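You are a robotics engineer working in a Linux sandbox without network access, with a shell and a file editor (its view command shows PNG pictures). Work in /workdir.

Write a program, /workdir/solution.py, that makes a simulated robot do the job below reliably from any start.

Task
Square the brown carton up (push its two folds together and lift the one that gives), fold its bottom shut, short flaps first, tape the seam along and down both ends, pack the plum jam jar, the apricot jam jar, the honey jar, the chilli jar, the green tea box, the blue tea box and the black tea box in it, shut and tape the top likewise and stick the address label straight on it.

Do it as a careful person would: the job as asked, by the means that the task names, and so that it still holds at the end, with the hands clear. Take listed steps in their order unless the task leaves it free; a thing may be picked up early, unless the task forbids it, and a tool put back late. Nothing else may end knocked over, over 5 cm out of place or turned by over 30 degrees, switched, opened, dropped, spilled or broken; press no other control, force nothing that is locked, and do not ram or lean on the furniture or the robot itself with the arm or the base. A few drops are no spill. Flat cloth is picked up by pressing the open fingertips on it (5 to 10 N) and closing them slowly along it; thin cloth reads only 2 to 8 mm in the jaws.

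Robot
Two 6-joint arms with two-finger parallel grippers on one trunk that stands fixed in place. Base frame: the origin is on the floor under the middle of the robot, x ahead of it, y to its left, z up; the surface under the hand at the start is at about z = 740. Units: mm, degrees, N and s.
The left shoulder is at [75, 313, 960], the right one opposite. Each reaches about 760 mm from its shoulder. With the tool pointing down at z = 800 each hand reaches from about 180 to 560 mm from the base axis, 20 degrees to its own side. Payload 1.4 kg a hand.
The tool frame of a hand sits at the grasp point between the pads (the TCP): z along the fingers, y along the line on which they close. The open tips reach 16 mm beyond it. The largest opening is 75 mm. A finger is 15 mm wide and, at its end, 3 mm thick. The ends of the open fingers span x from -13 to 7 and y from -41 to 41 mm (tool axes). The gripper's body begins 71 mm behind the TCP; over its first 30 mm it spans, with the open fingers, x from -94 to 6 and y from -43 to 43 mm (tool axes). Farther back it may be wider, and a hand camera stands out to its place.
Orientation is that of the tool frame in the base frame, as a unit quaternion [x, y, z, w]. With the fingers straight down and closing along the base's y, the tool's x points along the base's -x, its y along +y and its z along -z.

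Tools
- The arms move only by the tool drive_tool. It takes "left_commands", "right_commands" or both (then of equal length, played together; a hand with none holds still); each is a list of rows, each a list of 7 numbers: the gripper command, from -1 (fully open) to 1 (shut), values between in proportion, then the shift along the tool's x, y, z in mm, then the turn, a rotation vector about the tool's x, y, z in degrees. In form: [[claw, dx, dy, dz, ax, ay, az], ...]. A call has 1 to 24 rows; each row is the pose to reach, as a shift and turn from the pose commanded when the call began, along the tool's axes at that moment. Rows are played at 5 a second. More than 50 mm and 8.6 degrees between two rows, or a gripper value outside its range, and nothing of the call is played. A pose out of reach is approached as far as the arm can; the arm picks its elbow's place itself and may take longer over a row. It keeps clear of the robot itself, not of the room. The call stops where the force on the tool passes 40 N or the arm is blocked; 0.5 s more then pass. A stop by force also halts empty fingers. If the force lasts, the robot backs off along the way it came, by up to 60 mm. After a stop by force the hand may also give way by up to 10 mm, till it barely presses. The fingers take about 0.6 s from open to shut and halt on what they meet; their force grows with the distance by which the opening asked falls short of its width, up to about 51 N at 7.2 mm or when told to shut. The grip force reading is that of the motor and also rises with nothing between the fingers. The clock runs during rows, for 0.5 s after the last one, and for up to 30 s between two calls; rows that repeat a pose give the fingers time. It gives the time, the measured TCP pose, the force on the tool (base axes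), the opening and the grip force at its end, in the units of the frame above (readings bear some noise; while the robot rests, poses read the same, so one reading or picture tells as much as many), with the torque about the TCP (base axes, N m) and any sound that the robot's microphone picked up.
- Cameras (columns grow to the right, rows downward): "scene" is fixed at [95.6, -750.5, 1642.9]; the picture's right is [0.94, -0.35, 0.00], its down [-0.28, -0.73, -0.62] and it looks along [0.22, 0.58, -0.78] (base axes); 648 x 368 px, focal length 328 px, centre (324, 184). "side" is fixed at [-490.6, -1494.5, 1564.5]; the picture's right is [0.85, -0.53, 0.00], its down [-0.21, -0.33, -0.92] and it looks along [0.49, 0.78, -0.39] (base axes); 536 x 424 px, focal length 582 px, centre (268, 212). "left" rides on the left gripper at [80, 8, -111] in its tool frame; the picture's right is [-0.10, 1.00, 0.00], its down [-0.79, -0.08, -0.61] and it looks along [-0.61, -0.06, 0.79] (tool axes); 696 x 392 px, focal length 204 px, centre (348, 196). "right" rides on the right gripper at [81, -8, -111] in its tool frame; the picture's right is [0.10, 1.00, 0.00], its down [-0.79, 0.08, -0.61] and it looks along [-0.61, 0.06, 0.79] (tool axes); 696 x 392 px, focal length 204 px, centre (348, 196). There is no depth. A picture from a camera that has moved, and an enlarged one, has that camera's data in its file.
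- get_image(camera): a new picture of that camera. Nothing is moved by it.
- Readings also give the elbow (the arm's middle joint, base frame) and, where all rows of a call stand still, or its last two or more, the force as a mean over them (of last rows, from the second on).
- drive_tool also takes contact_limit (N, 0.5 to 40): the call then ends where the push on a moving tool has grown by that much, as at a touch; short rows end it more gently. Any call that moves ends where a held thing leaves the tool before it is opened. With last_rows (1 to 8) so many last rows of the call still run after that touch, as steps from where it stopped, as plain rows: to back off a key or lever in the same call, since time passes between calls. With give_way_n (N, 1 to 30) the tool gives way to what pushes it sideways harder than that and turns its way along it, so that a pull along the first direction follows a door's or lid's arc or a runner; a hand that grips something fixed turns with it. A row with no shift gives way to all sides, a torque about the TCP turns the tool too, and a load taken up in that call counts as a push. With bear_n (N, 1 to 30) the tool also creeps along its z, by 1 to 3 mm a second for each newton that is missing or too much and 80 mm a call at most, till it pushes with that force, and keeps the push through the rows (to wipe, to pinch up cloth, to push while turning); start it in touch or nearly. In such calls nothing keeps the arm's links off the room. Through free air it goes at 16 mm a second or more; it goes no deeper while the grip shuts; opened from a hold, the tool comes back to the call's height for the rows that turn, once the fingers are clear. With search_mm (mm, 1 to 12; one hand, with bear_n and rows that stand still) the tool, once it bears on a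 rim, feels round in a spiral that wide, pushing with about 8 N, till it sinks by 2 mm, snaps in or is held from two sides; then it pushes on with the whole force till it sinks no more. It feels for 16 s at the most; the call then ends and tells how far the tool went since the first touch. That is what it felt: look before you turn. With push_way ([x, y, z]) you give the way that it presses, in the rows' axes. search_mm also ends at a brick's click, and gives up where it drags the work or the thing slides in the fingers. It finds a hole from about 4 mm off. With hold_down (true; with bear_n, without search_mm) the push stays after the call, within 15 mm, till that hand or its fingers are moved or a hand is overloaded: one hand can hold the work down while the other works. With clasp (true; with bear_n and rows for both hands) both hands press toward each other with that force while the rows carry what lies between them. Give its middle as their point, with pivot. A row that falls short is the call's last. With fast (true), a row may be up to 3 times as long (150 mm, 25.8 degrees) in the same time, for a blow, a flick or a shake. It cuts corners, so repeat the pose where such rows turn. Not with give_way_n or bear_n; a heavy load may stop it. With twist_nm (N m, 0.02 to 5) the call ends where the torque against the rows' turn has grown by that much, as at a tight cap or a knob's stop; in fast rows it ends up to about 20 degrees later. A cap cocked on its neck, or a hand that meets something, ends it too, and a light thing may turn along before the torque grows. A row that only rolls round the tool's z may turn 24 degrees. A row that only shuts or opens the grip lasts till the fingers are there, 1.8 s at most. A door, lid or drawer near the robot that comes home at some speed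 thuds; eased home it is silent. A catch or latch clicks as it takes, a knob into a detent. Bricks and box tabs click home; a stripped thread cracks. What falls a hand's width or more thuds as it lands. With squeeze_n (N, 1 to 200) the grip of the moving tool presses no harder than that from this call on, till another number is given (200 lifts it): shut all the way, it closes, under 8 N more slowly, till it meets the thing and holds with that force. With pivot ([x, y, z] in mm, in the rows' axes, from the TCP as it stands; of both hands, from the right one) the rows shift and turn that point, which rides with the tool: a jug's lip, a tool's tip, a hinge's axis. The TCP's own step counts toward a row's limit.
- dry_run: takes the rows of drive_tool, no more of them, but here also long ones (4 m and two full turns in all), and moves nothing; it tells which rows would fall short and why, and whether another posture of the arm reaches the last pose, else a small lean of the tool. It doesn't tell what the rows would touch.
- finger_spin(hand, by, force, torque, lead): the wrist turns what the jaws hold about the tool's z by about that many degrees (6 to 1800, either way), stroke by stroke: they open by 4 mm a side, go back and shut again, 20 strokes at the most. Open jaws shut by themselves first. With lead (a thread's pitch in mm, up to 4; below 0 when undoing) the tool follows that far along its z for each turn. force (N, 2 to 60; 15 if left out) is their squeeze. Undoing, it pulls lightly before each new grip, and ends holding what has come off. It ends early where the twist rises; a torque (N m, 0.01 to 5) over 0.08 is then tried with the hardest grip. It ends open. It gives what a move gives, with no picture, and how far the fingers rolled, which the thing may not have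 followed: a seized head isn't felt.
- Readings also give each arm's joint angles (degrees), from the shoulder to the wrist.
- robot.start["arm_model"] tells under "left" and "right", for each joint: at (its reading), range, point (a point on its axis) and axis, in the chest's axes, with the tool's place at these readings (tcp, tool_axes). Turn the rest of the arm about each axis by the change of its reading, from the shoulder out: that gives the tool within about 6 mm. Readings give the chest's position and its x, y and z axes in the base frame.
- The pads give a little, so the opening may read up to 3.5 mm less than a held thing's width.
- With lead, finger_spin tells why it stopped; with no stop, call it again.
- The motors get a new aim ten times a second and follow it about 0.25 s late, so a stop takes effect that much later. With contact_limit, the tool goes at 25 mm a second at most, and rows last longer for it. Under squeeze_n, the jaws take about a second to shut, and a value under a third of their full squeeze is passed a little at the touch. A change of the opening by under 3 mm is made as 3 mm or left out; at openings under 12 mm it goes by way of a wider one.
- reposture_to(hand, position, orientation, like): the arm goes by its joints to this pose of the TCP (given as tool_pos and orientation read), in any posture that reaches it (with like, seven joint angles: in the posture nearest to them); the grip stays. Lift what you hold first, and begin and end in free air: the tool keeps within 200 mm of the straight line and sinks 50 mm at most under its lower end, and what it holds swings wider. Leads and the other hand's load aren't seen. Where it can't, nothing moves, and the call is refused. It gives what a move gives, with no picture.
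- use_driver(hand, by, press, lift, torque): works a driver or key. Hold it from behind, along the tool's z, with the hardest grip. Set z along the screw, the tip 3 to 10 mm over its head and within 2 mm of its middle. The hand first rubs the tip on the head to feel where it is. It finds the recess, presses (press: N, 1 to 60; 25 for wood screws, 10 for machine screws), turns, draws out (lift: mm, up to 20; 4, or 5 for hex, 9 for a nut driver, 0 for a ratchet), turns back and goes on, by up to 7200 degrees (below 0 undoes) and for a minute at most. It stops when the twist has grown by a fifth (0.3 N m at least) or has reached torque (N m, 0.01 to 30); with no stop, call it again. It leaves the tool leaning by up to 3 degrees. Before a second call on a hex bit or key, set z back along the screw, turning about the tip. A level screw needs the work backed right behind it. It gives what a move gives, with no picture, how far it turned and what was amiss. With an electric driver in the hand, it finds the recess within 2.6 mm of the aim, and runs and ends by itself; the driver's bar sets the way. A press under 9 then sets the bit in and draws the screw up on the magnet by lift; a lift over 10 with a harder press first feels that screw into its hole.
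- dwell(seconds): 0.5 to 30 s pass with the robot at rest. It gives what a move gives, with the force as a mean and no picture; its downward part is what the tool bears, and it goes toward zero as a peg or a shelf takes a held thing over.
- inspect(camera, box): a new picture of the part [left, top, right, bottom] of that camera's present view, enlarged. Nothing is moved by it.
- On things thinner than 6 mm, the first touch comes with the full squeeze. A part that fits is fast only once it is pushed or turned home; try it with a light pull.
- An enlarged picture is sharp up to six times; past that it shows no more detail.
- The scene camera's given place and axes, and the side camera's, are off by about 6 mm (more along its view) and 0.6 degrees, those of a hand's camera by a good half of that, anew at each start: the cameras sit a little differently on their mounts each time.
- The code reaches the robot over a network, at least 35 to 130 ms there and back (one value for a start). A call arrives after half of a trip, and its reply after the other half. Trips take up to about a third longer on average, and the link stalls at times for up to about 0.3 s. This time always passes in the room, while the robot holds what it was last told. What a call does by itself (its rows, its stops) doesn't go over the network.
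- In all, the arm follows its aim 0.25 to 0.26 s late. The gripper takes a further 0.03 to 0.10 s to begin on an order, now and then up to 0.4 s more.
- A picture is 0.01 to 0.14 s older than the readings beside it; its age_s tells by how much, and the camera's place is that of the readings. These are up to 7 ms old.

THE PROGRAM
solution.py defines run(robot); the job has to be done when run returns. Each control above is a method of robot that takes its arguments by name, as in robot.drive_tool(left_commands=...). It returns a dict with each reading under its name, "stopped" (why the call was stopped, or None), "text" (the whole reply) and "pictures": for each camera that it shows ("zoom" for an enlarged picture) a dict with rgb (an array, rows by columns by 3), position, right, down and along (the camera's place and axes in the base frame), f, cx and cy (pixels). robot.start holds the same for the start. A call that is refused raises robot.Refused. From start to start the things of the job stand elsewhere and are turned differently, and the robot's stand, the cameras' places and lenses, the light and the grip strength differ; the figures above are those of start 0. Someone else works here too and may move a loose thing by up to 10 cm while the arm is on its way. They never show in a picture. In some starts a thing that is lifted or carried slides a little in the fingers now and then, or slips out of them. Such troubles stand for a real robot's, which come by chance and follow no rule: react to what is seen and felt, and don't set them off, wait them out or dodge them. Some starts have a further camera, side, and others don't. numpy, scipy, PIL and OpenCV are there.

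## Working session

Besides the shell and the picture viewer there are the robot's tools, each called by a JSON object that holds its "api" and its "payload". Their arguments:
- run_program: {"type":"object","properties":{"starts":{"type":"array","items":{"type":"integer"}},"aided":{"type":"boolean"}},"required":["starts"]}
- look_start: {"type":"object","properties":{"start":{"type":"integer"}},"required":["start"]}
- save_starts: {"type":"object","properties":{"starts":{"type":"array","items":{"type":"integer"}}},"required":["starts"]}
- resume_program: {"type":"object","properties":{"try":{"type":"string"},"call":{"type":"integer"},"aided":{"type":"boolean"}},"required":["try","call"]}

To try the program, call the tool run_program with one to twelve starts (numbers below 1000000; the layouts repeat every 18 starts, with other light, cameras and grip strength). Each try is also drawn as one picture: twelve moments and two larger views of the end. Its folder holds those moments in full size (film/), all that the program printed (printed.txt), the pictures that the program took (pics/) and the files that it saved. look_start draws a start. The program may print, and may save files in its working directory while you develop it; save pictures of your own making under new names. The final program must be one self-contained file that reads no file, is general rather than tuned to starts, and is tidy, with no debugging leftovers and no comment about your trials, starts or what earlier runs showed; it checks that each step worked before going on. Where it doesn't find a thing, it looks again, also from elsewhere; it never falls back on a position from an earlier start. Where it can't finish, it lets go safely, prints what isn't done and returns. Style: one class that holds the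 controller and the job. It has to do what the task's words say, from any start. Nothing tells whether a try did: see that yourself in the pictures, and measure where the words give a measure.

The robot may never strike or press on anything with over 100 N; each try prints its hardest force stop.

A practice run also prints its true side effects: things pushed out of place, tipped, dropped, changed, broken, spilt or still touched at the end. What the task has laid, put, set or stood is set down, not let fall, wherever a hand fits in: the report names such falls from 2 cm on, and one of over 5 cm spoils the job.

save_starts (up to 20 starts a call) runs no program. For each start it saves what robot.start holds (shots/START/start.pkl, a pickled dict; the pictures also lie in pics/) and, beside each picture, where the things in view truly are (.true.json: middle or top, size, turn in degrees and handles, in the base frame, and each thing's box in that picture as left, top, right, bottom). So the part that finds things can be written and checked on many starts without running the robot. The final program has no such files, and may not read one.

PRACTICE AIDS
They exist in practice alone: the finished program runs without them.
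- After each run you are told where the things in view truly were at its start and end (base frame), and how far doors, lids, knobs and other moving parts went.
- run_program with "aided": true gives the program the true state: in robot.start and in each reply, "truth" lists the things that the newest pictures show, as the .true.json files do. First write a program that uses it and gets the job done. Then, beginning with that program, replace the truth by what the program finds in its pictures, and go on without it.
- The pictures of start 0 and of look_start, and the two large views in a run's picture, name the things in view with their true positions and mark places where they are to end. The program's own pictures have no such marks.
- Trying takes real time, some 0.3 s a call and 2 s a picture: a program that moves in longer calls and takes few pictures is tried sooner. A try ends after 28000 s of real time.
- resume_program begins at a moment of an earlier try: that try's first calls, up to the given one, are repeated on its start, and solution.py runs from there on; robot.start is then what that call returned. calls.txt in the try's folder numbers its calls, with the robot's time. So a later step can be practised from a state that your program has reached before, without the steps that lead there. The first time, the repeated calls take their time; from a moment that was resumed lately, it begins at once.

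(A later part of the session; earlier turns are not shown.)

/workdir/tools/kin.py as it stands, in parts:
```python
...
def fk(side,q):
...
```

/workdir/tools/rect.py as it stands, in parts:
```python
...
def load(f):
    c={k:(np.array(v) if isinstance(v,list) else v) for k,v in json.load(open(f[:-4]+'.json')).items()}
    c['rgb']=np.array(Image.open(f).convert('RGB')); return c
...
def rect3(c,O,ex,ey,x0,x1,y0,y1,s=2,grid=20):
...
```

View /workdir/start0/pics/000_scene.png

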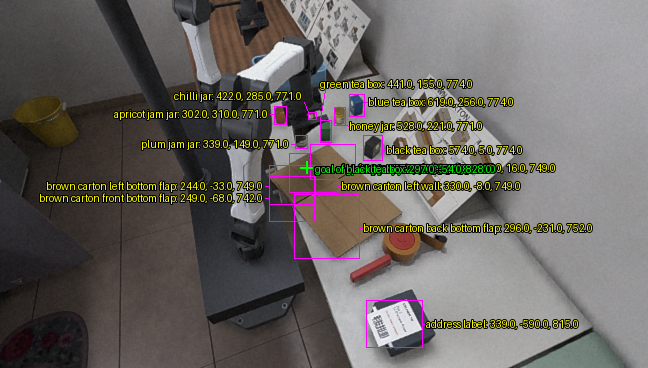

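```bash
cd /workdir; ls runs/006_start9 runs/006_start9/pics runs/006_start9/film; grep -v '^ *$' runs/006_start9/printed.txt | cut -c1-220 | head -40; cat tools/summ.py; python3 tools/summ.py 2>&1 | head -40
```

```text
runs/006_start9:
calls.txt
film
film.png
pics
printed.txt
solution.py

runs/006_start9/film:
00_0s.png
01_5s.png
02_5s.png
03_10s.png
04_10s.png
05_16s.png
06_16s.png
07_21s.png
08_21s.png
09_31s.png
10_31s.png
11_32s.png

runs/006_start9/pics:
000_left.json
000_left.png
000_right.json
000_right.png
000_scene.json
000_scene.png
000_side.json
000_side.png
006_left.json
006_left.png
007_right.json
007_right.png
011_zoom.json
011_zoom.png
013_zoom.json
013_zoom.png
015_zoom.json
015_zoom.png
017_zoom.json
017_zoom.png
020_zoom.json
020_zoom.png
022_zoom.json
022_zoom.png
024_zoom.json
024_zoom.png
027_zoom.json
027_zoom.png
029_zoom.json
029_zoom.png
031_zoom.json
031_zoom.png
034_zoom.json
034_zoom.png
[1] go t=3 l p=[371.4 199.5 849.7] err=[-1.1  5.7  4.7] rot=[ 1.5 -0.2 -0.4] F=[-0.3  0.7  1.5] w=0.0 g=43.3 q=[  7.  22. 110.  42.  72.  16.] 
[1] go t=3 r p=[ 412.7 -248.1  847.9] err=[-4.2 -1.8  2.4] rot=[-1.2  0.2 -1.3] F=[-1.8 -0.1 -0.5] w=0.0 g=43.3 q=[ 3. 35. 91. 56. 76. -5.] 
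[4] settled t=5 l p=[375.3 192.8 783.7] err=[6.1 3.2 2.8] rot=[ 0.8 -1.   0.1] F=[0.6 0.4 0.4] w=0.0 g=44.3 q=[  7.  32. 115.  27.  70.  17.] 
[4] settled t=5 r p=[ 417.3 -245.1  782.5] err=[3.7 0.  3.5] rot=[-0.2 -0.9  0.7] F=[0.8 0.  0.6] w=0.0 g=43.3 q=[ 3. 42. 94. 45. 75. -7.] 
[7] go t=8 l p=[374.1 192.9 753.3] err=[0. 0. 0.] rot=[0. 0. 0.] F=[0.7 0.7 2.4] w=0.0 g=43.6 q=[  7.  36. 116.  22.  70.  17.] stopped in row 12 (left hand): the force on the tool changed by as much as was asked; the co
[8] go t=10 r p=[ 422.6 -244.9  776. ] err=[0. 0. 0.] rot=[0. 0. 0.] F=[-0.3  0.6  1. ] w=0.0 g=43.1 q=[ 3. 43. 94. 43. 75. -7.] stopped in row 7 (right hand): the force on the tool changed by as much as was asked; the c
[10] go t=12 l p=[374.2 191.3 753.5] err=[-1.8 10.3  0.2] rot=[0.8 0.2 0.2] F=[-1.3  3.6  4. ] w=0.0 g=43.1 q=[  8.  36. 116.  22.  71.  18.] 
[10] go t=12 r p=[ 422.7 -235.8  775.9] err=[ 2.  -2.8 -0.1] rot=[ 0.  -0.2  0.3] F=[ 0.8 -0.6  0.4] w=0.0 g=43.4 q=[ 4. 43. 94. 42. 75. -6.] 
    {'back bottom': 0.0, 'front bottom': 0.0, 'right bottom': -0.0, 'left bottom': 0.0, 'back wall': 178.0, 'left wall': 2.0, 'left top': 0.0, 'right wall': 2.0} {'centre': [394.0, 58.0, 742.0], 'yaw': -81.0, 'tilt': 0}
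[12] go t=13 r p=[ 417.8 -227.9  790. ] err=[ -1.6  -3.3 -10.7] rot=[-0.1  0.7  0.2] F=[ 2.1  0.6 -1.3] w=0.0 g=43.4 q=[ 5. 41. 94. 45. 75. -5.] 
    {'back bottom': 0.0, 'front bottom': 0.0, 'right bottom': -0.0, 'left bottom': 0.0, 'back wall': 178.0, 'left wall': 2.0, 'left top': 0.0, 'right wall': 2.0} {'centre': [394.0, 58.0, 742.0], 'yaw': -81.0, 'tilt': 0}
[13]  t=13 l p=[374.2 191.2 753.5] err=[-1.8 10.2  0.2] rot=[0.9 0.4 0.3] F=[-1.5  3.6  3.5] w=0.0 g=43.6 q=[  8.  36. 116.  22.  72.  18.] 
[14] go t=14 r p=[ 413.3 -220.6  815.4] err=[ -4.9  -3.6 -13. ] rot=[-0.1  1.2  0.2] F=[ 0.1 -0.4 -0.4] w=0.0 g=43.5 q=[ 6. 38. 93. 49. 75. -4.] 
    {'back bottom': 0.0, 'front bottom': 0.0, 'right bottom': -0.0, 'left bottom': 0.0, 'back wall': 178.0, 'left wall': 2.0, 'left top': 0.0, 'right wall': 2.0} {'centre': [394.0, 58.0, 742.0], 'yaw': -81.0, 'tilt': 0}
[15]  t=14 l p=[372.9 186.  753.6] err=[-3.1  5.   0.3] rot=[ 0.8  0.4 -0.3] F=[-0.2 -0.2  0.5] w=0.0 g=43.0 q=[  9.  36. 116.  22.  71.  18.] 
[16] go t=16 r p=[ 410.8 -200.2  852.5] err=[ -4.2  -3.4 -14.1] rot=[-0.1  1.6  0.2] F=[ 0.4 -0.5 -1.1] w=0.0 g=42.4 q=[ 9. 35. 89. 56. 75. -0.] 
    {'back bottom': 0.0, 'front bottom': 0.0, 'right bottom': -0.0, 'left bottom': 0.0, 'back wall': 178.0, 'left wall': 2.0, 'left top': 0.0, 'right wall': 2.0} {'centre': [394.0, 58.0, 742.0], 'yaw': -81.0, 'tilt': 0}
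[17]  t=16 l p=[373.  185.9 753.6] err=[-3.   4.9  0.3] rot=[ 0.8  0.4 -0.3] F=[-1.4  0.7  0.4] w=0.0 g=43.0 q=[  9.  36. 116.  22.  71.  18.] 
[18] go t=18 r p=[ 407.  -169.9  884.2] err=[ -3.3  -2.8 -14.2] rot=[-0.1  1.6  0.3] F=[-0.4 -1.  -0.4] w=0.0 g=43.6 q=[13. 33. 85. 61. 75.  4.] 
    {'back bottom': 0.0, 'front bottom': 0.0, 'right bottom': -0.0, 'left bottom': 0.0, 'back wall': 178.0, 'left wall': 2.0, 'left top': 0.0, 'right wall': 2.0} {'centre': [394.0, 58.0, 742.0], 'yaw': -81.0, 'tilt': 0}
[19]  t=18 l p=[373.1 185.8 753.6] err=[-2.9  4.8  0.3] rot=[ 0.8  0.4 -0.3] F=[-1.7  0.6  0.4] w=0.0 g=43.7 q=[  9.  36. 116.  22.  71.  18.] 
[20] go t=20 r p=[ 401.  -118.8  914.5] err=[ -1.3  -2.2 -12.5] rot=[0.  1.3 0.5] F=[-0.4 -0.5 -1.2] w=0.0 g=43.7 q=[20. 33. 78. 66. 75. 11.] 
    {'back bottom': 0.0, 'front bottom': 0.0, 'right bottom': -0.0, 'left bottom': 0.0, 'back wall': 178.0, 'left wall': 2.0, 'left top': 0.0, 'right wall': 2.0, 'front top': 0.0} {'centre': [394.0, 58.0, 742.0], 'yaw': 
[21]  t=20 l p=[373.2 185.8 753.6] err=[-2.8  4.8  0.3] rot=[ 0.8  0.4 -0.3] F=[0.2 1.3 0.2] w=0.0 g=43.6 q=[  9.  36. 116.  22.  71.  18.] 
[22] go t=21 r p=[392.5 -60.5 940.7] err=[-0.7 -1.3  3.7] rot=[ 0.9 -0.8  0.5] F=[-2.6 -1.2 -0.6] w=0.0 g=43.5 q=[28. 33. 71. 68. 76. 19.] 
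    {'back bottom': 0.0, 'front bottom': 0.0, 'right bottom': -0.0, 'left bottom': 0.0, 'back wall': 178.0, 'left wall': 2.0, 'left top': 0.0, 'right wall': 2.0, 'front top': 0.0} {'centre': [394.0, 58.0, 742.0], 'yaw': 
[23]  t=21 l p=[373.3 185.7 753.6] err=[-2.7  4.7  0.3] rot=[ 0.8  0.4 -0.3] F=[-1.   0.7  1.1] w=0.0 g=43.5 q=[  9.  36. 116.  22.  71.  18.] 
[24] go t=23 r p=[386.9 -32.1 938.2] err=[-1.7 -2.   3.7] rot=[ 0.9 -0.5  0.5] F=[-3.8 -2.2 -1. ] w=0.0 g=43.6 q=[32. 36. 68. 68. 76. 22.] 
    {'back bottom': 0.0, 'front bottom': 0.0, 'right bottom': -0.0, 'left bottom': 0.0, 'back wall': 178.0, 'left wall': 2.0, 'left top': 0.0, 'right wall': 2.0, 'front top': 0.0} {'centre': [394.0, 58.0, 742.0], 'yaw': 
[25]  t=23 l p=[373.4 185.6 753.6] err=[-2.6  4.6  0.3] rot=[ 0.8  0.4 -0.3] F=[-0.5 -1.   0.6] w=0.0 g=43.8 q=[  9.  36. 116.  22.  71.  18.] 
[26] go t=26 r p=[ 409.6 -146.4  925.8] err=[ 2.3  2.2 -8.7] rot=[-0.9  0.6 -0.5] F=[ 3.7  1.3 -0.4] w=0.0 g=43.1 q=[17. 32. 77. 69. 76.  8.] 
    {'back bottom': 0.0, 'front bottom': 0.0, 'right bottom': -0.0, 'left bottom': 0.0, 'back wall': 178.0, 'left wall': 2.0, 'left top': 0.0, 'right wall': 2.0, 'front top': 0.0} {'centre': [394.0, 58.0, 742.0], 'yaw': 
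    {'back bottom': 0.0, 'front bottom': 0.0, 'right bottom': -0.0, 'left bottom': 0.0, 'back wall': 178.0, 'left wall': 2.0, 'left top': 0.0, 'right wall': 2.0, 'front top': 0.0} {'centre': [394.0, 58.0, 742.0], 'yaw': 
import pickle,json,glob
for i in range(18):
    s=pickle.load(open(f'shots/{i}/start.pkl','rb'))
    T={}
    for f in glob.glob(f'shots/{i}/pics/*.true.json'):
        for t in json.load(open(f))['things']: T[t['name']]=t
    print('==',i,s['left_tool_pos'],s['right_tool_pos'],s['chest position'],s['chest axes'][0], {c:(p['rgb'].shape[:2],round(p['f']),list(map(int,p['position']))) for c,p in s['pictures'].items() if c in('scene','side')}, s['pictures']['left']['f'], s['pictures']['left']['rgb'].shape)
    for n,t in T.items():
        if 'flap' in n or 'wall' in n: continue
        print('   ',n,t.get('centre',t.get('top')),t.get('size'),t.get('yaw'))
== 0 [242.6, 487.4, 1026.1] [266.5, -51.3, 1001.5] [0.1, 0.0, 959.9] [1.0, 0.0, 0.0] {'scene': ((368, 648), 328, [95, -750, 1642]), 'side': ((424, 536), 582, [-490, -1494, 1564])} 204.2 (392, 696, 3)
    brown carton [340.0, -42.0, 742.0] [240.0, 101.0, 4.0] -74.0
    plum jam jar [339.0, 149.0, 771.0] [46.0, 46.0, 62.0] -44.0
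    brown carton inside [297.0, -54.0, 828.0] [228.0, 158.0] -74.0
    apricot jam jar [302.0, 310.0, 771.0] [46.0, 46.0, 62.0] 149.0
    honey jar [528.0, 221.0, 771.0] [46.0, 46.0, 62.0] 53.0
    chilli jar [422.0, 285.0, 771.0] [46.0, 46.0, 62.0] -81.0
    green tea box [441.0, 155.0, 774.0] [52.0, 40.0, 68.0] -108.0
    blue tea box [619.0, 256.0, 774.0] [52.0, 40.0, 68.0] 93.0
    black tea box [574.0, 5.0, 774.0] [52.0, 40.0, 68.0] -152.0
    address label [339.0, -590.0, 815.0] [76.0, 114.0, 0.0] -91.0
== 1 [288.6, 335.5, 979.7] [270.5, 4.1, 980.8] [0.0, -0.0, 960.0] [1.0, 0.0, 0.0] {'scene': ((368, 648), 506, [463, 1810, 2279]), 'side': ((424, 536), 582, [-193, 1214, 1271])} 204.2 (392, 696, 3)
    plum jam jar [213.0, 329.0, 771.0] [46.0, 46.0, 62.0] -35.0
    brown carton inside [318.0, 170.0, 828.0] [228.0, 158.0] -90.0
    apricot jam jar [521.0, 484.0, 771.0] [46.0, 46.0, 62.0] 170.0
    honey jar [236.0, 524.0, 771.0] [46.0, 46.0, 62.0] -123.0
    chilli jar [415.0, 521.0, 771.0] [46.0, 46.0, 62.0] 153.0
    green tea box [472.0, 347.0, 774.0] [52.0, 40.0, 68.0] -115.0
    blue tea box [248.0, 419.0, 774.0] [52.0, 40.0, 68.0] 156.0
    black tea box [352.0, 324.0, 774.0] [52.0, 40.0, 68.0] 82.0
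    address label [413.0, -355.0, 815.0] [76.0, 114.0, 0.0] -90.0
== 2 [274.8, 287.6, 1024.5] [269.5, 34.5, 979.9] [0.1, -0.0, 959.9] [1.0, 0.0, 0.0] {'scene': ((368, 648), 506, [-77, -1165, 2071]), 'side': ((424, 536), 466, [153, 948, 1123])} 204.2 (392, 696, 3)
    brown carton [463.0, 120.0, 742.0] [240.0, 101.0, 4.0] -90.0
    plum jam jar [420.0, 466.0, 771.0] [46.0, 46.0, 62.0] -136.0
    brown carton inside [418.0, 120.0, 828.0] [228.0, 158.0] -90.0
    apricot jam jar [299.0, 348.0, 771.0] [46.0, 46.0, 62.0] 68.0
    honey jar [637.0, 310.0, 771.0] [46.0, 46.0, 62.0] -25.0
    chilli jar [461.0, 327.0, 771.0] [46.0, 46.0, 62.0] 172.0
    green tea box [546.0, 477.0, 774.0] [52.0, 40.0, 68.0] -180.0
    blue tea box [309.0, 432.0, 774.0] [52.0, 40.0, 68.0] -3.0
    black tea box [541.0, 305.0, 774.0] [52.0, 40.0, 68.0] 89.0
    address label [513.0, -405.0, 815.0] [76.0, 114.0, 0.0] -90.0
== 3 [208.6, 516.8, 980.6] [298.7, -397.8, 977.5] [0.1, -0.0, 960.0] [1.0, 0.0004, 0.0] {'scene': ((368, 648), 506, [146, 624, 1672]), 'side': ((424, 536), 582, [-82, -1236, 1164])} 204.2 (392, 696, 3)
    brown carton [433.0, 60.0, 742.0] [240.0, 101.0, 4.0] -69.0
    plum jam jar [577.0, 293.0, 771.0] [46.0, 46.0, 62.0] -9.0
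    brown carton inside [391.0, 44.0, 828.0] [228.0, 158.0] -69.0
    apricot jam jar [367.0, 268.0, 771.0] [46.0, 46.0, 62.0] -163.0
    honey jar [648.0, 29.0, 771.0] [46.0, 46.0, 62.0] -112.0
    chilli jar [445.0, 300.0, 771.0] [46.0, 46.0, 62.0] 47.0
    green tea box [702.0, 288.0, 774.0] [52.0, 40.0, 68.0] 160.0
```

```bash
cd /workdir; python3 - <<'E'
import json,glob
f=sorted(glob.glob('shots/9/**/*scene*.true.json',recursive=True))
print(f)
for t in json.load(open(f[0])) if isinstance(json.load(open(f[0])),list) else [json.load(open(f[0]))]:
    print(json.dumps(t)[:420])
E
```

```text
['shots/9/pics/000_scene.true.json']
{"time_s": 0.0, "things": [{"name": "brown carton", "centre": [394.0, 58.0, 742.0], "size": [240.0, 101.0, 4.0], "yaw": -81.0, "tilt": 0, "foot_top_z": [740.0, 743.0], "box": [263, 165, 341, 215]}, {"name": "plum jam jar", "centre": [442.0, 315.0, 771.0], "size": [46.0, 46.0, 62.0], "yaw": -98.0, "tilt": 0, "foot_top_z": [740.0, 802.0], "box": [304, 237, 328, 274]}, {"name": "brown carton inside", "top": [350.0, 51.0
```

```bash
cd /workdir; python3 - <<'E'
import json,glob
for t in json.load(open('shots/9/pics/000_scene.true.json'))['things']:
    t.pop('box',0); print(json.dumps(t)[:330])
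E
cat tools/rect.py; ls view | head -50
```

```text
{"name": "brown carton", "centre": [394.0, 58.0, 742.0], "size": [240.0, 101.0, 4.0], "yaw": -81.0, "tilt": 0, "foot_top_z": [740.0, 743.0]}
{"name": "plum jam jar", "centre": [442.0, 315.0, 771.0], "size": [46.0, 46.0, 62.0], "yaw": -98.0, "tilt": 0, "foot_top_z": [740.0, 802.0]}
{"name": "brown carton inside", "top": [350.0, 51.0, 828.0], "size": [228.0, 158.0], "yaw": -81.0}
{"name": "apricot jam jar", "centre": [352.0, 262.0, 771.0], "size": [46.0, 46.0, 62.0], "yaw": 178.0, "tilt": 0, "foot_top_z": [740.0, 802.0]}
{"name": "honey jar", "centre": [725.0, 286.0, 771.0], "size": [46.0, 46.0, 62.0], "yaw": -7.0, "tilt": 0, "foot_top_z": [740.0, 802.0]}
{"name": "chilli jar", "centre": [485.0, 451.0, 771.0], "size": [46.0, 46.0, 62.0], "yaw": -124.0, "tilt": 0, "foot_top_z": [740.0, 802.0]}
{"name": "green tea box", "centre": [629.0, 154.0, 774.0], "size": [52.0, 40.0, 68.0], "yaw": -4.0, "tilt": 0, "foot_top_z": [740.0, 808.0]}
{"name": "blue tea box", "centre": [588.0, 372.0, 774.0], "size": [52.0, 40.0, 68.0], "yaw": 74.0, "tilt": 0, "foot_top_z": [740.0, 808.0]}
{"name": "black tea box", "centre": [351.0, 364.0, 774.0], "size": [52.0, 40.0, 68.0], "yaw": 4.0, "tilt": 0, "foot_top_z": [740.0, 808.0]}
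{"name": "address label", "centre": [540.0, -483.0, 815.0], "size": [76.0, 114.0, 0.0], "yaw": -63.0, "tilt": 0, "foot_top_z": [814.0, 816.0]}
{"name": "brown carton back bottom flap", "centre": [328.0, -125.0, 752.0], "handles": [[299.0, -168.0, 752.0]], "moves": "turns", "axis": [0.16, -0.99, 0.0], "pivot": [370.0, -118.0, 752.0], "now": 0.0, "shut_open": [90.0, 0.0]}
{"name": "brown carton front bottom flap", "centre": [301.0, 43.0, 742.0], "handles": [[261.0, 76.0, 742.0]], "moves": "turns", "axis": [-0.16, 0.99, 0.0], "pivot": [344.0, 50.0, 742.0], "now": 0.0, "shut_open": [90.0, 0.0]}
{"name": "brown carton right bottom flap", "centre": [337.0, -159.0, 745.0], "handles": [[299.0, -137.0, 744.0]], "moves": "turns", "axis": [-0.15, 0.99, -0.03], "pivot": [380.0, -152.0, 745.0], "now": -0.0, "shut_open": [90.0, 0.0]}
{"name": "brown carton left bottom flap", "centre": [300.0, 79.0, 749.0], "handles": [[270.0, 46.0, 750.0]], "moves": "turns", "axis": [0.15, -0.99, 0.03], "pivot": [343.0, 85.0, 749.0], "now": 0.0, "shut_open": [90.0, 0.0]}
{"name": "brown carton back wall", "centre": [420.0, -110.0, 752.0], "moves": "turns", "axis": [-0.99, -0.16, 0.0], "pivot": [439.0, -229.0, 750.0], "now": 178.0, "shut_open": [90.0, 0.0]}
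{"name": "brown carton left wall", "centre": [389.0, 93.0, 749.0], "moves": "turns", "axis": [-0.99, -0.16, 0.0], "pivot": [402.0, 9.0, 750.0], "now": 2.0, "shut_open": [90.0, 0.0]}
import json,numpy as np,cv2
from PIL import Image,ImageDraw
def load(f):
    c={k:(np.array(v) if isinstance(v,list) else v) for k,v in json.load(open(f[:-4]+'.json')).items()}
    c['rgb']=np.array(Image.open(f).convert('RGB')); return c
def project(c,P):
    d=np.asarray(P,float)-c['position']; z=d@c['along']
    return np.stack([c['cx']+c['f']*(d@c['right'])/z,c['cy']+c['f']*(d@c['down'])/z],-1)
def rect(c,x0,x1,y0,y1,z,s=2,grid=50,O=(0,0),a=0):
    xs=np.arange(x0,x1,1/s);ys=np.arange(y1,y0,-1/s)
    gx,gy=np.meshgrid(xs,ys);ca,sa=np.cos(np.radians(a)),np.sin(np.radians(a))
    P=np.stack([O[0]+gx*ca-gy*sa,O[1]+gx*sa+gy*ca,np.full_like(gx,z)],-1)
    u=(project(c,P)-.5).astype(np.float32)
    im=Image.fromarray(cv2.remap(c['rgb'],u[...,0],u[...,1],cv2.INTER_LINEAR));d=ImageDraw.Draw(im)
    if grid:
        for x in range(-(-x0//grid)*grid,x1,grid): d.line([((x-x0)*s,0),((x-x0)*s,im.height)],fill=(0,255,255));d.text(((x-x0)*s+2,12),str(x),fill=(255,255,0))
        for y in range(-(-y0//grid)*grid,y1,grid): d.line([(0,(y1-y)*s),(im.width,(y1-y)*s)],fill=(0,255,255));d.text((2,(y1-y)*s),str(y),fill=(255,255,0))
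    return im
def rect3(c,O,ex,ey,x0,x1,y0,y1,s=2,grid=20):
    xs=np.arange(x0,x1,1/s);ys=np.arange(y1,y0,-1/s)
    gx,gy=np.meshgrid(xs,ys)
    P=np.asarray(O)+gx[...,None]*np.asarray(ex)+gy[...,None]*np.asarray(ey)
    u=(project(c,P)-.5).astype(np.float32)
    im=Image.fromarray(cv2.remap(c['rgb'],u[...,0],u[...,1],cv2.INTER_LINEAR));d=ImageDraw.Draw(im,'RGBA')
    if grid:
        for x in range(-(-x0//grid)*grid,x1,grid): d.line([((x-x0)*s,0),((x-x0)*s,im.height)],fill=(0,255,255,90));d.text(((x-x0)*s+2,12),str(x),fill=(255,255,0))
        for y in range(-(-y0//grid)*grid,y1,grid): d.line([(0,(y1-y)*s),(im.width,(y1-y)*s)],fill=(0,255,255,90));d.text((2,(y1-y)*s),str(y),fill=(255,255,0))
    return im
a.png
b.png
ba13.pkl
ba15.pkl
fit11.pkl
fit13.pkl
fit15.pkl
true13.pkl
true15.pkl
```

View /workdir/runs/006_start9/film.png

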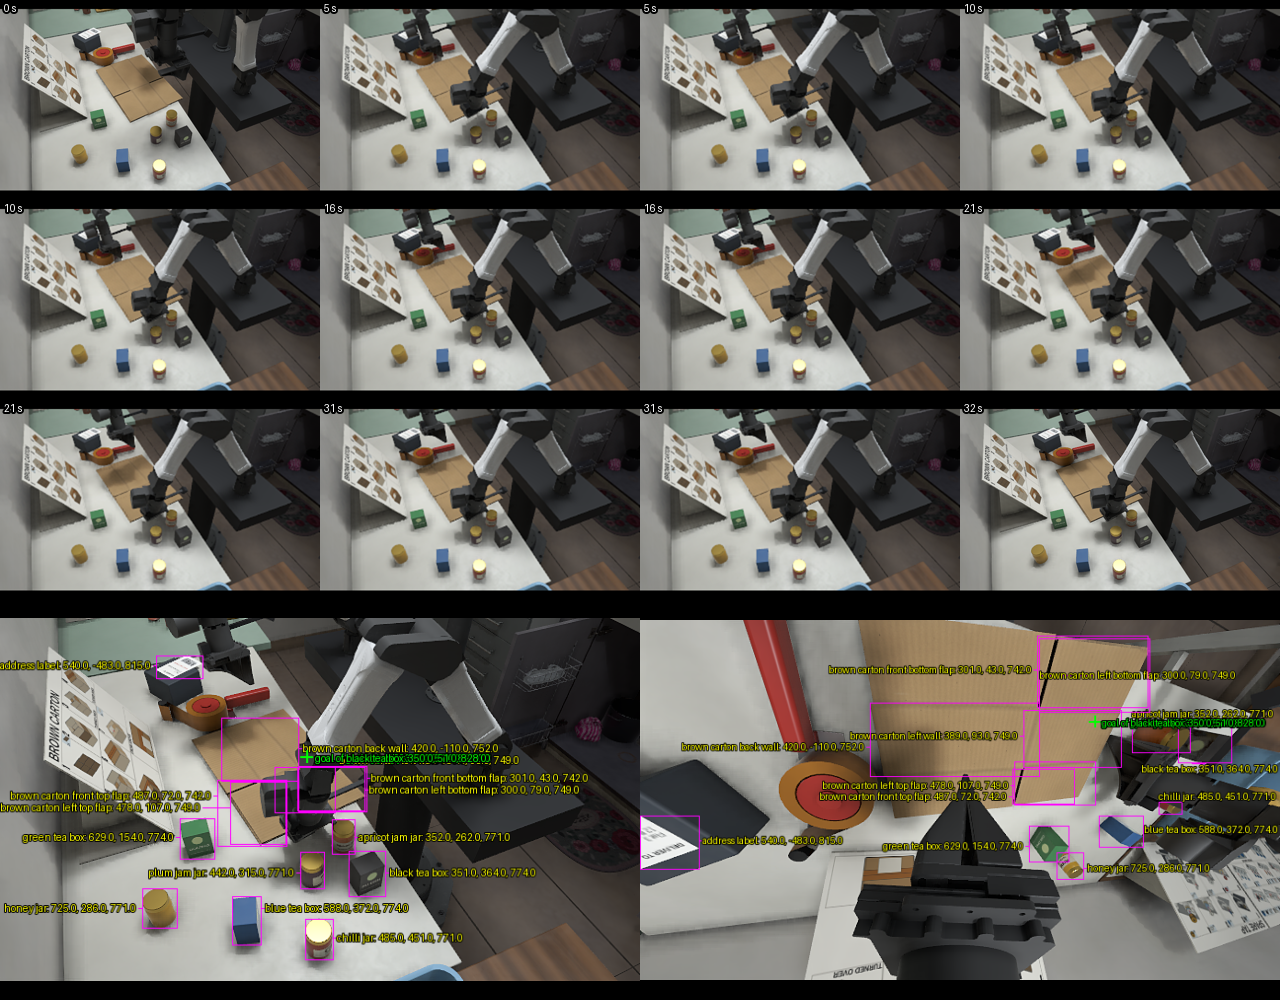

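```bash
cd /workdir; cat > tools/topviews.py <<'E'
import sys;sys.path.insert(0,'tools')
from rect import *
import glob
ims=[]
for i in range(18):
    c=load(f'shots/{i}/pics/000_scene.png')
    T={}
    for f in glob.glob(f'shots/{i}/pics/*.true.json'):
        for t in json.load(open(f))['things']: T[t['name']]=t
    s=.31
    im=rect3(c,(0,0,760),(0,-1,0),(1,0,0),-650,700,100,850,s=s,grid=0);d=ImageDraw.Draw(im)
    px=lambda x,y:((-y+650)*s,(850-x)*s)
    for n,t in T.items():
        if 'jar' in n or 'box' in n:
            a,b=px(*t['centre'][:2]);d.ellipse([a-8,b-8,a+8,b+8],outline=(255,0,255))
    for y in(300,-300):
        a,b=px(60,y);d.ellipse([a-500*s,b-500*s,a+500*s,b+500*s],outline=(0,255,255))
    d.text((3,3),str(i),fill=(255,255,0));ims.append(im)
w,h=ims[0].size;M=Image.new('RGB',(w*3,h*6))
for i,im in enumerate(ims):M.paste(im,(i%3*w,i//3*h))
M.save('view/a.png')
E
python3 tools/topviews.py
```

```text
(no output)
```

View /workdir/view/a.png

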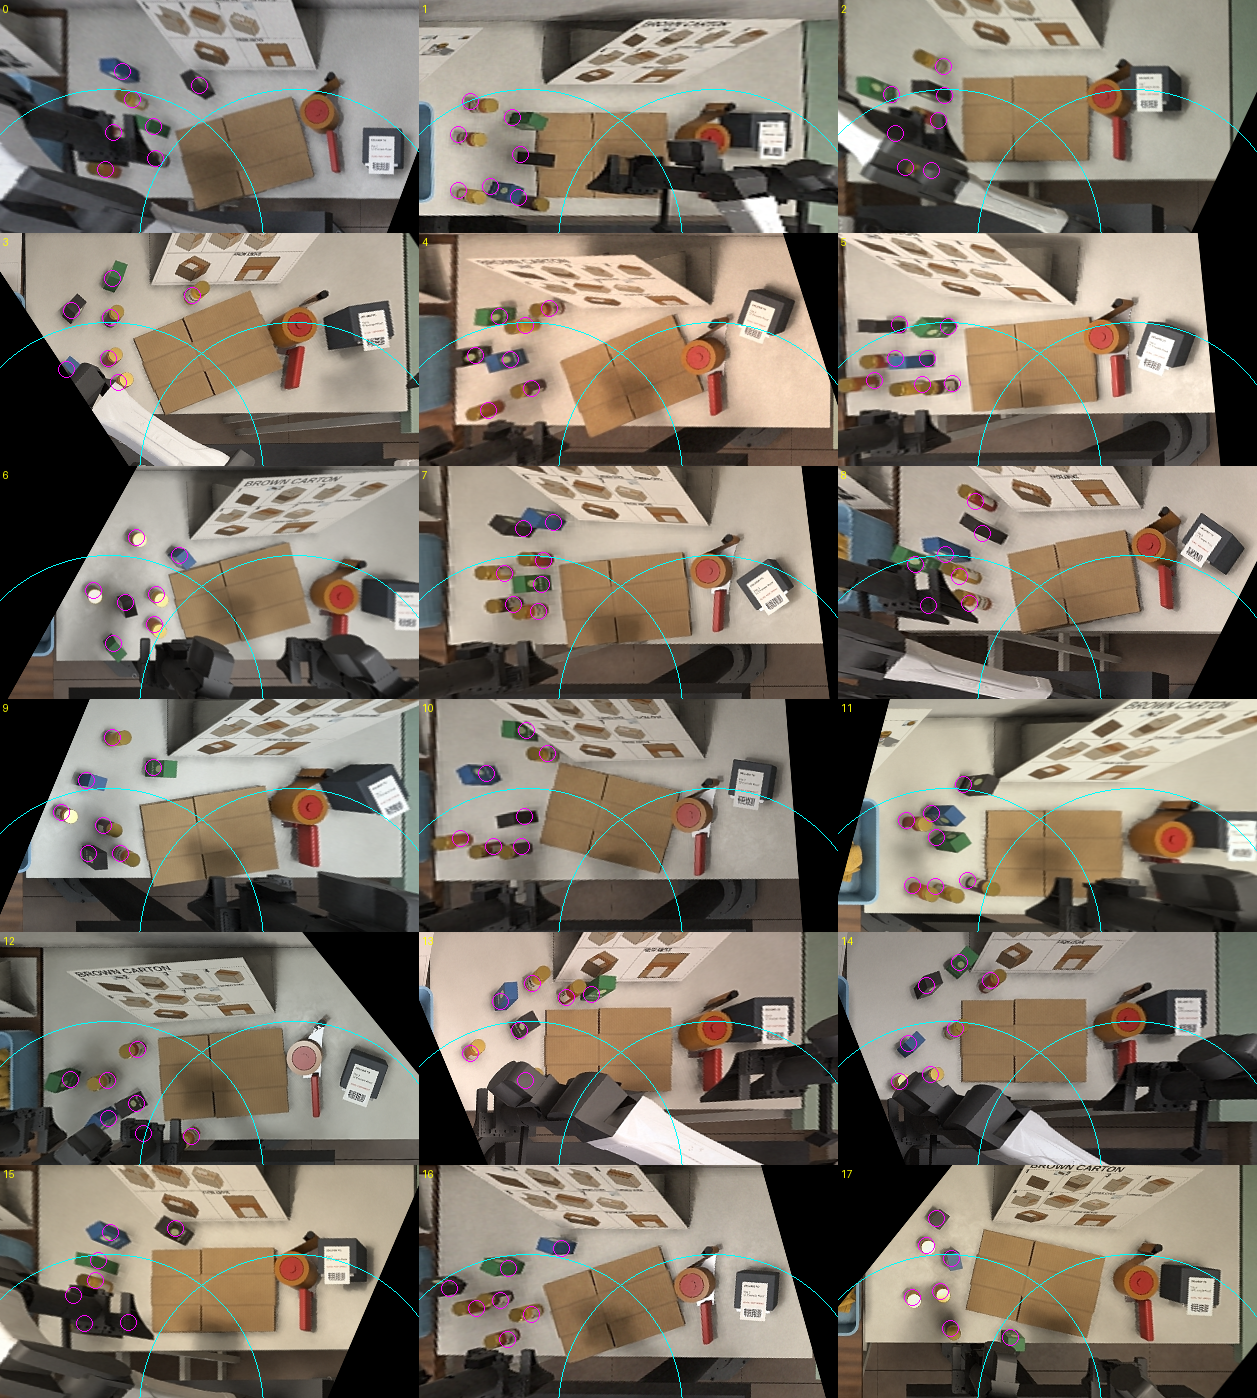

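```bash
cd /workdir; cat tools/fit3.py; echo ------; cat tools/ba5.py; echo -----; cat tools/ba2.py | head -70
```

```text
from fit0 import *
from kin import ik
G0=np.array([137,132,3,5,47,120,-290,13.5,7.6,3,5.])
def segs(g):
    L,S,il,is_,hw,ul,ur,zr,zl,il2,is2=g; z=lambda u:zr if u<-50 else zr+(u+50)/170*(zl-zr)
    E=[]
    for s in(1,-1):
        for a,b in(((ul-is_,hw+3),(ul-is_,S)),((ul-is_,S),(-50+is2,S)),((-50+is2,S),(-50+is2,hw+6)),((-50-il2,hw+6),(-50-il2,L)),((-50-il2,L),(ur+il,L)),((ur+il,L),(ur+il,hw+6)),((ur,hw),(ur,0)),((ul,0),(ul,hw-3))):
            a,b=[(p[0],s*p[1],z(p[0])) for p in(a,b)]; E.append((a,b) if s>0 else (b,a))
    return np.array(E)
def grav(q):
    q=np.radians(q); t=q[1]+q[2]+q[3]
    a=264*np.sin(q[1]); b=-60*np.cos(q[1]+q[2])+245*np.sin(q[1]+q[2]); c=np.sin(t)*(74+60*np.sin(q[4]))
    return np.array([0,(a*3+b*1.8+c*1.2)/1000,(b*1.8+c*1.2)/1000,c*1.2/200,np.cos(t)*np.cos(q[4]),0])
bad=np.zeros((392,696),np.float32)
def masks(closed):
    b=bad.copy(); cv2.fillPoly(b,[np.array([[235,392],[235,250],[285,245],[335,155],[365,155],[415,245],[480,250],[480,392]] if closed else [[170,392],[170,270],[270,150],[315,150],[315,260],[385,260],[385,150],[425,150],[520,270],[520,392]])],1); return b
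def cam(o,x):
    dq=x[:6]+x[12:18]*grav(o['q'])+x[18:24]*np.sign(o['qc']-o['q0'])
    p0,R0=o['fk']; p,R,_=fk(o['h'],o['q']+dq)
    c=dict(o['cam']); Rm=Ro.from_rotvec(x[9:12],degrees=True).as_matrix()
    c['position']=p+R@(R0.T@(c['position']-p0)+x[6:9])
    for k in('right','down','along'): c[k]=R@Rm@R0.T@c[k]
    return c
def data(s,h):
    V=[]
    for run in('008','007'):
        out,O,u,v,_,_=pickle.load(open(f'runs/{run}_start{s}/cal.pkl','rb')); O[0]=np.round(O[0])
        for o in out:
            if o['h']==h:
                im=o['cam']['rgb'].astype(np.float32); o['F']=cv2.GaussianBlur(im[...,0]-im[...,2],(0,0),.7); o['bad']=masks(run=='008'); o['run']=run
                o['fk']=fk(h,o['q'])[:2]; V.append(o)
    return V,O,np.array([u,v,[0,0,1]])
def assoc(o,c,E,r):
    N=np.maximum(1,(np.linalg.norm(E[:,1]-E[:,0],axis=1)/12).astype(int))
    k=np.repeat(np.arange(len(E)),N); t=np.concatenate([(np.arange(n)+.5)/n for n in N])[:,None]
    P=E[k,0]*(1-t)+E[k,1]*t; U=project(c,P); D=E[k,1]-E[k,0]; D/=np.linalg.norm(D,axis=1)[:,None]
    T=project(c,P+D)-U; n=np.c_[T[:,1],-T[:,0]]; n/=np.linalg.norm(n,axis=1)[:,None]
    n*=np.sign(((project(c,P+np.cross([0,0,1],D))-U)*n).sum(1))[:,None]*SG
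    d,ok=search(o['F'],U,n,r,o['bad'],12)
    if r>4: ok&=(k%8!=2)&(k%8!=3)
    return k[ok],t[ok],(U+d[:,None]*n)[ok],n[ok]
SG=1
if __name__=='__main__':
  for s in(13,15):
    for h in('left','right'):
        V,O,B=data(s,h); V=[o for o in V if o['run']=='008']; x=np.zeros(35)
        SD=np.r_[[3]*6,[4]*3,[.6]*3,[2]*6,[1]*6,[2]*11]
        W=lambda x:O+segs(G0+x[24:])@B
        if s==13 and h=='left':
            E=W(x); D=E[1,1]-E[1,0]; SG=np.sign(np.cross([0,0,1],D)@B[1])
        for r,idx in[(25,range(6)),(18,range(6)),(10,range(12)),(6,range(12)),(4,[*range(12),*range(24,35)]),(2.5,[*range(12),*range(24,35)]),(2.5,[*range(18),*range(24,35)]),(2.5,range(35))]:
            idx=list(idx); Aa=[assoc(o,cam(o,x),W(x),r) for o in V]
            def f(y):
                z=x.copy();z[idx]=y;E=W(z)
                return np.concatenate([((project(cam(o,z),E[k,0]*(1-t)+E[k,1]*t)-tg)*n).sum(1) for o,(k,t,tg,n) in zip(V,Aa)]+[y/SD[idx]])
            o=least_squares(f,x[idx],loss='cauchy',f_scale=r/5,max_nfev=12); x[idx]=o.x
            if r<3: print(s,h,len(o.fun),round(np.sqrt(np.mean(np.minimum(o.fun**2,2))),2),x[:24][[i for i in idx if i<24]])
        print('    geom',G0+x[24:])
------
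from fit3 import *
def fk2(side,q,t):
    s=1 if side=='right' else -1; q=np.radians(q); rv=lambda *a:Ro.from_rotvec(a).as_matrix()
    R=rv(0,0,s*q[0]); sh=np.array([60,-300.*s,960])+t[0]+R@([20,0,0]+t[1])
    R2=R@rv(0,q[1],0); el=sh+R2@([0,0,264]+t[2]); R3=R2@rv(0,q[2],0); wr=el+R3@([-60,0,245]+t[3])
    R4=R3@rv(0,q[3],0); W=wr+R4@([0,0,73.9]+t[4]); R5=R4@rv(s*(q[4]-np.pi/2),0,0); R6=R5@rv(0,0,s*q[5])
    return W+R5@t[5]+R6@[43.9,0,166.3],R6
for s in(13,15):
  D=pickle.load(open(f'view/true{s}.pkl','rb'))
  for h in('left','right'):
    for fr in([0],[1],[3],[4],[5],[0,1,3,4]):
        SD=np.r_[.5,.7,.7,3,1.5,3,[3]*3,[.4]*3,[10]*3*len(fr)]
        def f(y,full=False):
            t=np.zeros((6,3)); t[fr]=y[12:].reshape(-1,3); out=[]
            for hh,q,sg,(p0,R0),c,tr in D:
                if hh!=h: continue
                p,R=fk2(h,q+y[:6]+grav(q)*[0,.45,.6,.5,-.5,0]+sg*[-.13,0,0,-.06,-.15,-.22],t)
                P=p+R@(R0.T@(c['position']-p0)+y[6:9]); Q=np.array([R@Ro.from_rotvec(y[9:12],degrees=True).as_matrix()@R0.T@c[k] for k in('right','down','along')]); T=np.array([tr[k] for k in('right','down','along')])
                dr=Ro.from_matrix(T.T@Q).as_rotvec(); out.append(np.r_[tr['position']-P+np.cross(dr,Q[2]*150),np.degrees(dr)*3])
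            return np.array(out) if full else np.r_[np.ravel(out),y/SD]
        o=least_squares(f,np.zeros(len(SD)),loss='soft_l1'); print(s,h[0],fr,round(o.cost),o.x[:9].round(1),o.x[12:].round(1))
-----
from fit3 import *
for s in(13,15):
    V,C,R,cnt=pickle.load(open(f'view/ba{s}.pkl','rb'))
    use=[i for i in range(len(V)) if cnt[i]>=25]
    for name,idx in(('off+cam',range(12)),('+grav',range(18)),('+back',[*range(12),*range(18,24)]),('all',range(24))):
        idx=list(idx);m=len(idx);SD=np.r_[[3]*6,[4]*3,[.6]*3,[2]*6,[1]*6][idx]
        def f(y,full=False):
            G=Ro.from_rotvec(y[3:6],degrees=True).as_matrix(); out=[]
            for i in use:
                x=np.zeros(24); k=int(V[i]['h']=='right'); x[idx]=y[7+k*m:7+k*m+m]; c=cam(V[i],x)
                Q=np.array([c[k] for k in('right','down','along')]); P=G@(C[i]-[300,0,1000])*(1+y[6]/100)+y[:3]+[300,0,1000]
                dr=Ro.from_matrix(G@R[i].T@Q).as_rotvec()
                out.append(np.r_[P-c['position']+np.cross(dr,c['along']*150),np.degrees(dr)*3])
            return np.array(out) if full else np.r_[np.ravel(out),y[7:]/np.r_[SD,SD]]
        o=least_squares(f,np.zeros(7+2*m),loss='soft_l1',f_scale=1); e=f(o.x,True)
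        print(s,name,len(use),np.median(abs(e),0)*1.48/[1,1,1,3,3,3],'\n    L',o.x[7:7+m],'\n    R',o.x[7+m:])
```

```bash
cd /workdir; sed -i 's/for fr in(\[0\],\[1\],\[3\],\[4\],\[5\],\[0,1,3,4\])/for fr in([0],)/; s/o.x\[:9\].round(1),o.x\[12:\].round(1)/o.x.round(2).tolist()/' tools/ba5.py; PYTHONPATH=tools python3 tools/ba5.py; cat runs/008_start15/solution.py | tail -32; python3 - <<'E'
import pickle
s=pickle.load(open('/workdir/shots/15/start.pkl','rb'))
print(s['left_tool_pos'],s['right_tool_pos'],{c:(p['position'],p['f']) for c,p in s['pictures'].items()})
s=pickle.load(open('/workdir/shots/13/start.pkl','rb'))
print(s['left_tool_pos'],s['right_tool_pos'],{c:(p['position'],p['f']) for c,p in s['pictures'].items()})
E
```

```text
    q=np.degrees([s*a,q2,q3,t-q2-q3,np.pi/2+s*b,s*c])
    m=min((q-LO).min(),(HI-q).min(),(l1+l2-d))
    return q,m
def run(robot):
    d=Dev(robot); O,u,v=carton_frame(d); C=O-85*u
    rng=np.random.default_rng(2); out=[]
    park={'left':(A(250,520,1000),DOWN,1),'right':(A(250,-520,1000),DOWN,1)}
    d.go(**park,quiet=True)
    K=np.array([C+a*205*u+b*137*v for a in(1,-1) for b in(1,-1)])
    for h,s in(('left',1),('right',-1)):
        k=0
        while k<18:
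            R=rot(X,rng.uniform(-45,45))@rot(Y,rng.uniform(-50,25))@rot(Z,rng.uniform(-130,130))@DOWN
            cam=C+A(rng.uniform(-300,100),rng.uniform(-200,200)+s*100,rng.uniform(240,480))
            p=cam-R@A(80,0,-111)
            if p[2]<900 or p[0]<230 or p[0]>C[0]+60: continue
            c=dict(position=cam,right=R@Y,down=R@A(-.79,0,-.61),along=R@A(-.61,0,.79),f=204,cx=348,cy=196)
            U=project(c,K)
            if (U<8).any() or (U>[688,384]).any() or ((abs(U[:,0]-348)<115)&(U[:,1]>235)).any() or ((K-cam)@c['along']<50).any(): continue
            q,m=ik(h,p,R)
            if m<6 or abs(q[5])>100: continue
            q0,_=ik(h,*d.cmd[h]); wp=[fk(h,q0+(q-q0)*t)[:2] for t in np.linspace(0,1,7)[1:]]
            if min(w[0][2] for w in wp)<890: continue
            d.go(**{h:wp},step=45,turn=8.4,quiet=True,hold=3); k+=1
            if d.r['stopped']: print(d.r['stopped'])
            qa=np.delete(d.r[h+'_joint angles'],2)
            c=d.pic(h)
            out.append(dict(h=h,qc=q,q0=q0,qa=qa,q=np.delete(d.r[h+'_joint angles'],2),pose=d.pose(h),cam=c,F=d.r[h+'_wrist_force']))
        q,_=ik(h,*park[h][:2]);q0,_=ik(h,*d.cmd[h])
        d.go(**{h:[fk(h,q0+(q-q0)*t)[:2] for t in np.linspace(0,1,7)[1:]]},step=45,turn=8.4,quiet=True)
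    pickle.dump((out,O,u,v,None,None),open('cal.pkl','wb'))
    print(' '*2500)
[292.6, 301.8, 979.8] [270.1, -26.3, 982.1] {'scene': (array([ 107.2, -973.2, 1782.7]), 505.5), 'right': (array([ 188.8,  -35.1, 1091.9]), 204.2), 'left': (array([ 211.8,  312.5, 1090.8]), 204.2), 'side': (array([  -32.8, -1252. ,  1121.1]), 582.5)}
[195.0, 517.2, 976.8] [270.0, -29.4, 980.1] {'scene': (array([ 186.8,  782.9, 1535. ]), 445.3), 'right': (array([ 189. ,  -39.6, 1090.5]), 204.2), 'left': (array([ 115.4,  523. , 1088.8]), 204.2), 'side': (array([ -156.6, -1079. ,  1355.6]), 582.5)}Traceback (most recent call last):
  File "/workdir/tools/ba5.py", line 1, in <module>
    from fit3 import *
  File "/workdir/tools/fit3.py", line 1, in <module>
    from fit0 import *
  File "/workdir/tools/fit0.py", line 2, in <module>
    import numpy as np,cv2
ModuleNotFoundError: No module named 'cv2'
```

```bash
cd /workdir; echo $PYTHONPATH; python3 tools/ba5.py
```

```text
13 l [0] 72 [-0.38, -0.64, 0.05, -3.66, -0.95, -1.49, 3.36, 0.97, -5.03, -0.47, 0.03, -0.03, -15.2, 1.78, -0.59]
13 r [0] 75 [-0.07, -0.15, 0.15, -3.8, 1.7, -2.02, 3.54, -0.14, 0.59, 0.24, -0.03, -0.04, -15.66, 8.89, 3.38]
15 l [0] 57 [-0.51, 0.06, -0.17, 3.73, -0.37, -3.85, 1.39, -1.07, -3.78, -0.27, -0.42, 0.08, 13.87, -3.3, -3.58]
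15 r [0] 44 [-0.42, -0.61, -0.23, -0.89, -0.62, 3.6, 2.62, 3.58, 1.07, -0.19, -0.12, -0.05, -5.2, -1.42, -1.23]
```

```bash
cd /workdir; cat > /tmp/k.py <<'E'
import sys;sys.path.insert(0,'tools')
from kin import *
import pickle
np.set_printoptions(precision=2,suppress=True,linewidth=200)
def jac(h,q):
    p,R,_=fk(h,q);J=np.zeros((6,6))
    for i in range(6):
        d=np.zeros(6);d[i]=.01;p1,R1,_=fk(h,q+d)
        J[:3,i]=(p1-p)/1000/np.radians(.01);J[3:,i]=Ro.from_matrix(R1@R.T).as_rotvec()/np.radians(.01)
    return J
def grav(q):
    q=np.radians(q); t=q[1]+q[2]+q[3]
    a=264*np.sin(q[1]); b=-60*np.cos(q[1]+q[2])+245*np.sin(q[1]+q[2]); c=np.sin(t)*(74+60*np.sin(q[4]))
    return np.array([0,(a*3+b*1.8+c*1.2)/1000,(b*1.8+c*1.2)/1000,c*1.2/200,np.cos(t)*np.cos(q[4]),0])
for s in (11,13,15):
  for h in('left','right'):
    V=[o for r in('007','008') if not(r=='008' and s==11) for o in pickle.load(open(f'runs/{r}_start{s}/cal.pkl','rb'))[0] if o['h']==h]
    E=np.array([o['qc']-o['q'] for o in V]);S=np.array([np.sign(o['qc']-o['q0']) for o in V]);ok=np.array([abs(o['qc']-o['q0'])>4 for o in V]);G=np.array([grav(o['q']) for o in V])
    out=[]
    for j in range(6):
        M=np.c_[S[:,j],G[:,j] if j in(1,2,3,4) else np.ones(len(V)),S[:,j]*abs(G[:,j])][ok[:,j]][:,:2];x=np.linalg.lstsq(M,E[ok[:,j],j],rcond=None)[0]
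        out.append([*x,np.std(M@x-E[ok[:,j],j])])
    print(s,h[0],'fric',np.array(out)[:,0],'grav',np.array(out)[:,1],'sd',np.array(out)[:,2])
V=pickle.load(open('runs/008_start15/cal.pkl','rb'))[0]
for o in V[:8]:
    J=jac(o['h'],o['q']);w=np.linalg.solve(J.T,-np.array([80,80,80,10,10,10])*np.radians(o['qc']-o['q']));print(o['F'],w,o['qc']-o['q'],o['qa']-o['q'])
E
python3 /tmp/k.py
```

```text
11 l fric [0.28 1.04 0.96 0.89 1.15 1.67] grav [ 0.09 -0.06 -0.14 -0.82  1.    0.08] sd [0.13 0.27 0.2  0.31 0.44 0.58]
11 r fric [0.31 0.96 1.   1.05 0.9  1.63] grav [-0.   -0.02 -0.1   0.31  1.14  0.18] sd [0.13 0.26 0.21 0.43 0.33 0.39]
13 l fric [0.18 0.84 0.88 0.88 0.86 1.21] grav [ 0.03  0.16 -0.2  -0.2   0.5   0.03] sd [0.16 0.3  0.23 0.46 0.41 0.57]
13 r fric [0.28 0.93 0.87 1.1  0.78 1.07] grav [-0.04  0.19 -0.63  0.44  0.63 -0.12] sd [0.2  0.4  0.44 0.52 0.3  0.56]
15 l fric [0.3  1.05 0.96 0.74 0.92 1.  ] grav [-0.01  0.04 -0.34 -0.21  0.84 -0.04] sd [0.22 0.27 0.38 0.49 0.33 0.66]
15 r fric [0.24 0.74 1.02 1.03 0.8  1.17] grav [-0.06  0.25 -0.42  0.29  0.9  -0.11] sd [0.23 0.32 0.42 0.49 0.46 0.57]
[-0.5, 1.1, 0.3] [-2.4   2.11  2.8   0.24 -0.51  0.3 ] [ 0.18  1.08  0.39 -0.66 -1.17  0.62] [0. 0. 0. 0. 0. 0.]
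[0.2, -0.9, 1.9] [ 6.58 -6.25  7.25  1.12  2.24  1.02] [ 0.61 -0.86  1.    0.37  1.21 -0.22] [0. 0. 0. 0. 0. 0.]
[-1.7, 0.9, -1.5] [-10.15   3.14  -7.08  -0.57  -2.71  -0.64] [-0.62  0.94 -1.03  0.45 -0.76  0.03] [0. 0. 0. 0. 0. 0.]
[-1.2, 2.3, -1.3] [-5.87  5.51 -1.25 -1.01 -1.22  0.76] [ 0.54  0.7  -0.59 -1.03 -0.88  0.56] [0. 0. 0. 0. 0. 0.]
[2.1, -0.3, 0.2] [ 7.25 -4.55  8.17  0.77  2.4   0.87] [ 0.68 -0.77  1.12  0.73  0.95 -0.2 ] [0. 0. 0. 0. 0. 0.]
[-1.6, 0.1, -1.9] [-5.84  1.08 -6.18 -0.66 -1.36  0.41] [-0.23  0.52 -0.67  0.14 -0.7   0.63] [0. 0. 0. 0. 0. 0.]
[-0.9, 0.4, -0.2] [-0.77  4.4   1.2  -0.89 -0.18 -0.04] [ 0.45  0.95  0.24 -0.51  0.73  0.53] [0. 0. 0. 0. 0. 0.]
[-1.0, -0.2, -0.7] [-11.55   3.35  -6.44  -1.06  -2.65   0.65] [-0.24  0.98 -1.09  0.33 -0.83  0.45] [0. 0. 0. 0. 0. 0.]
```

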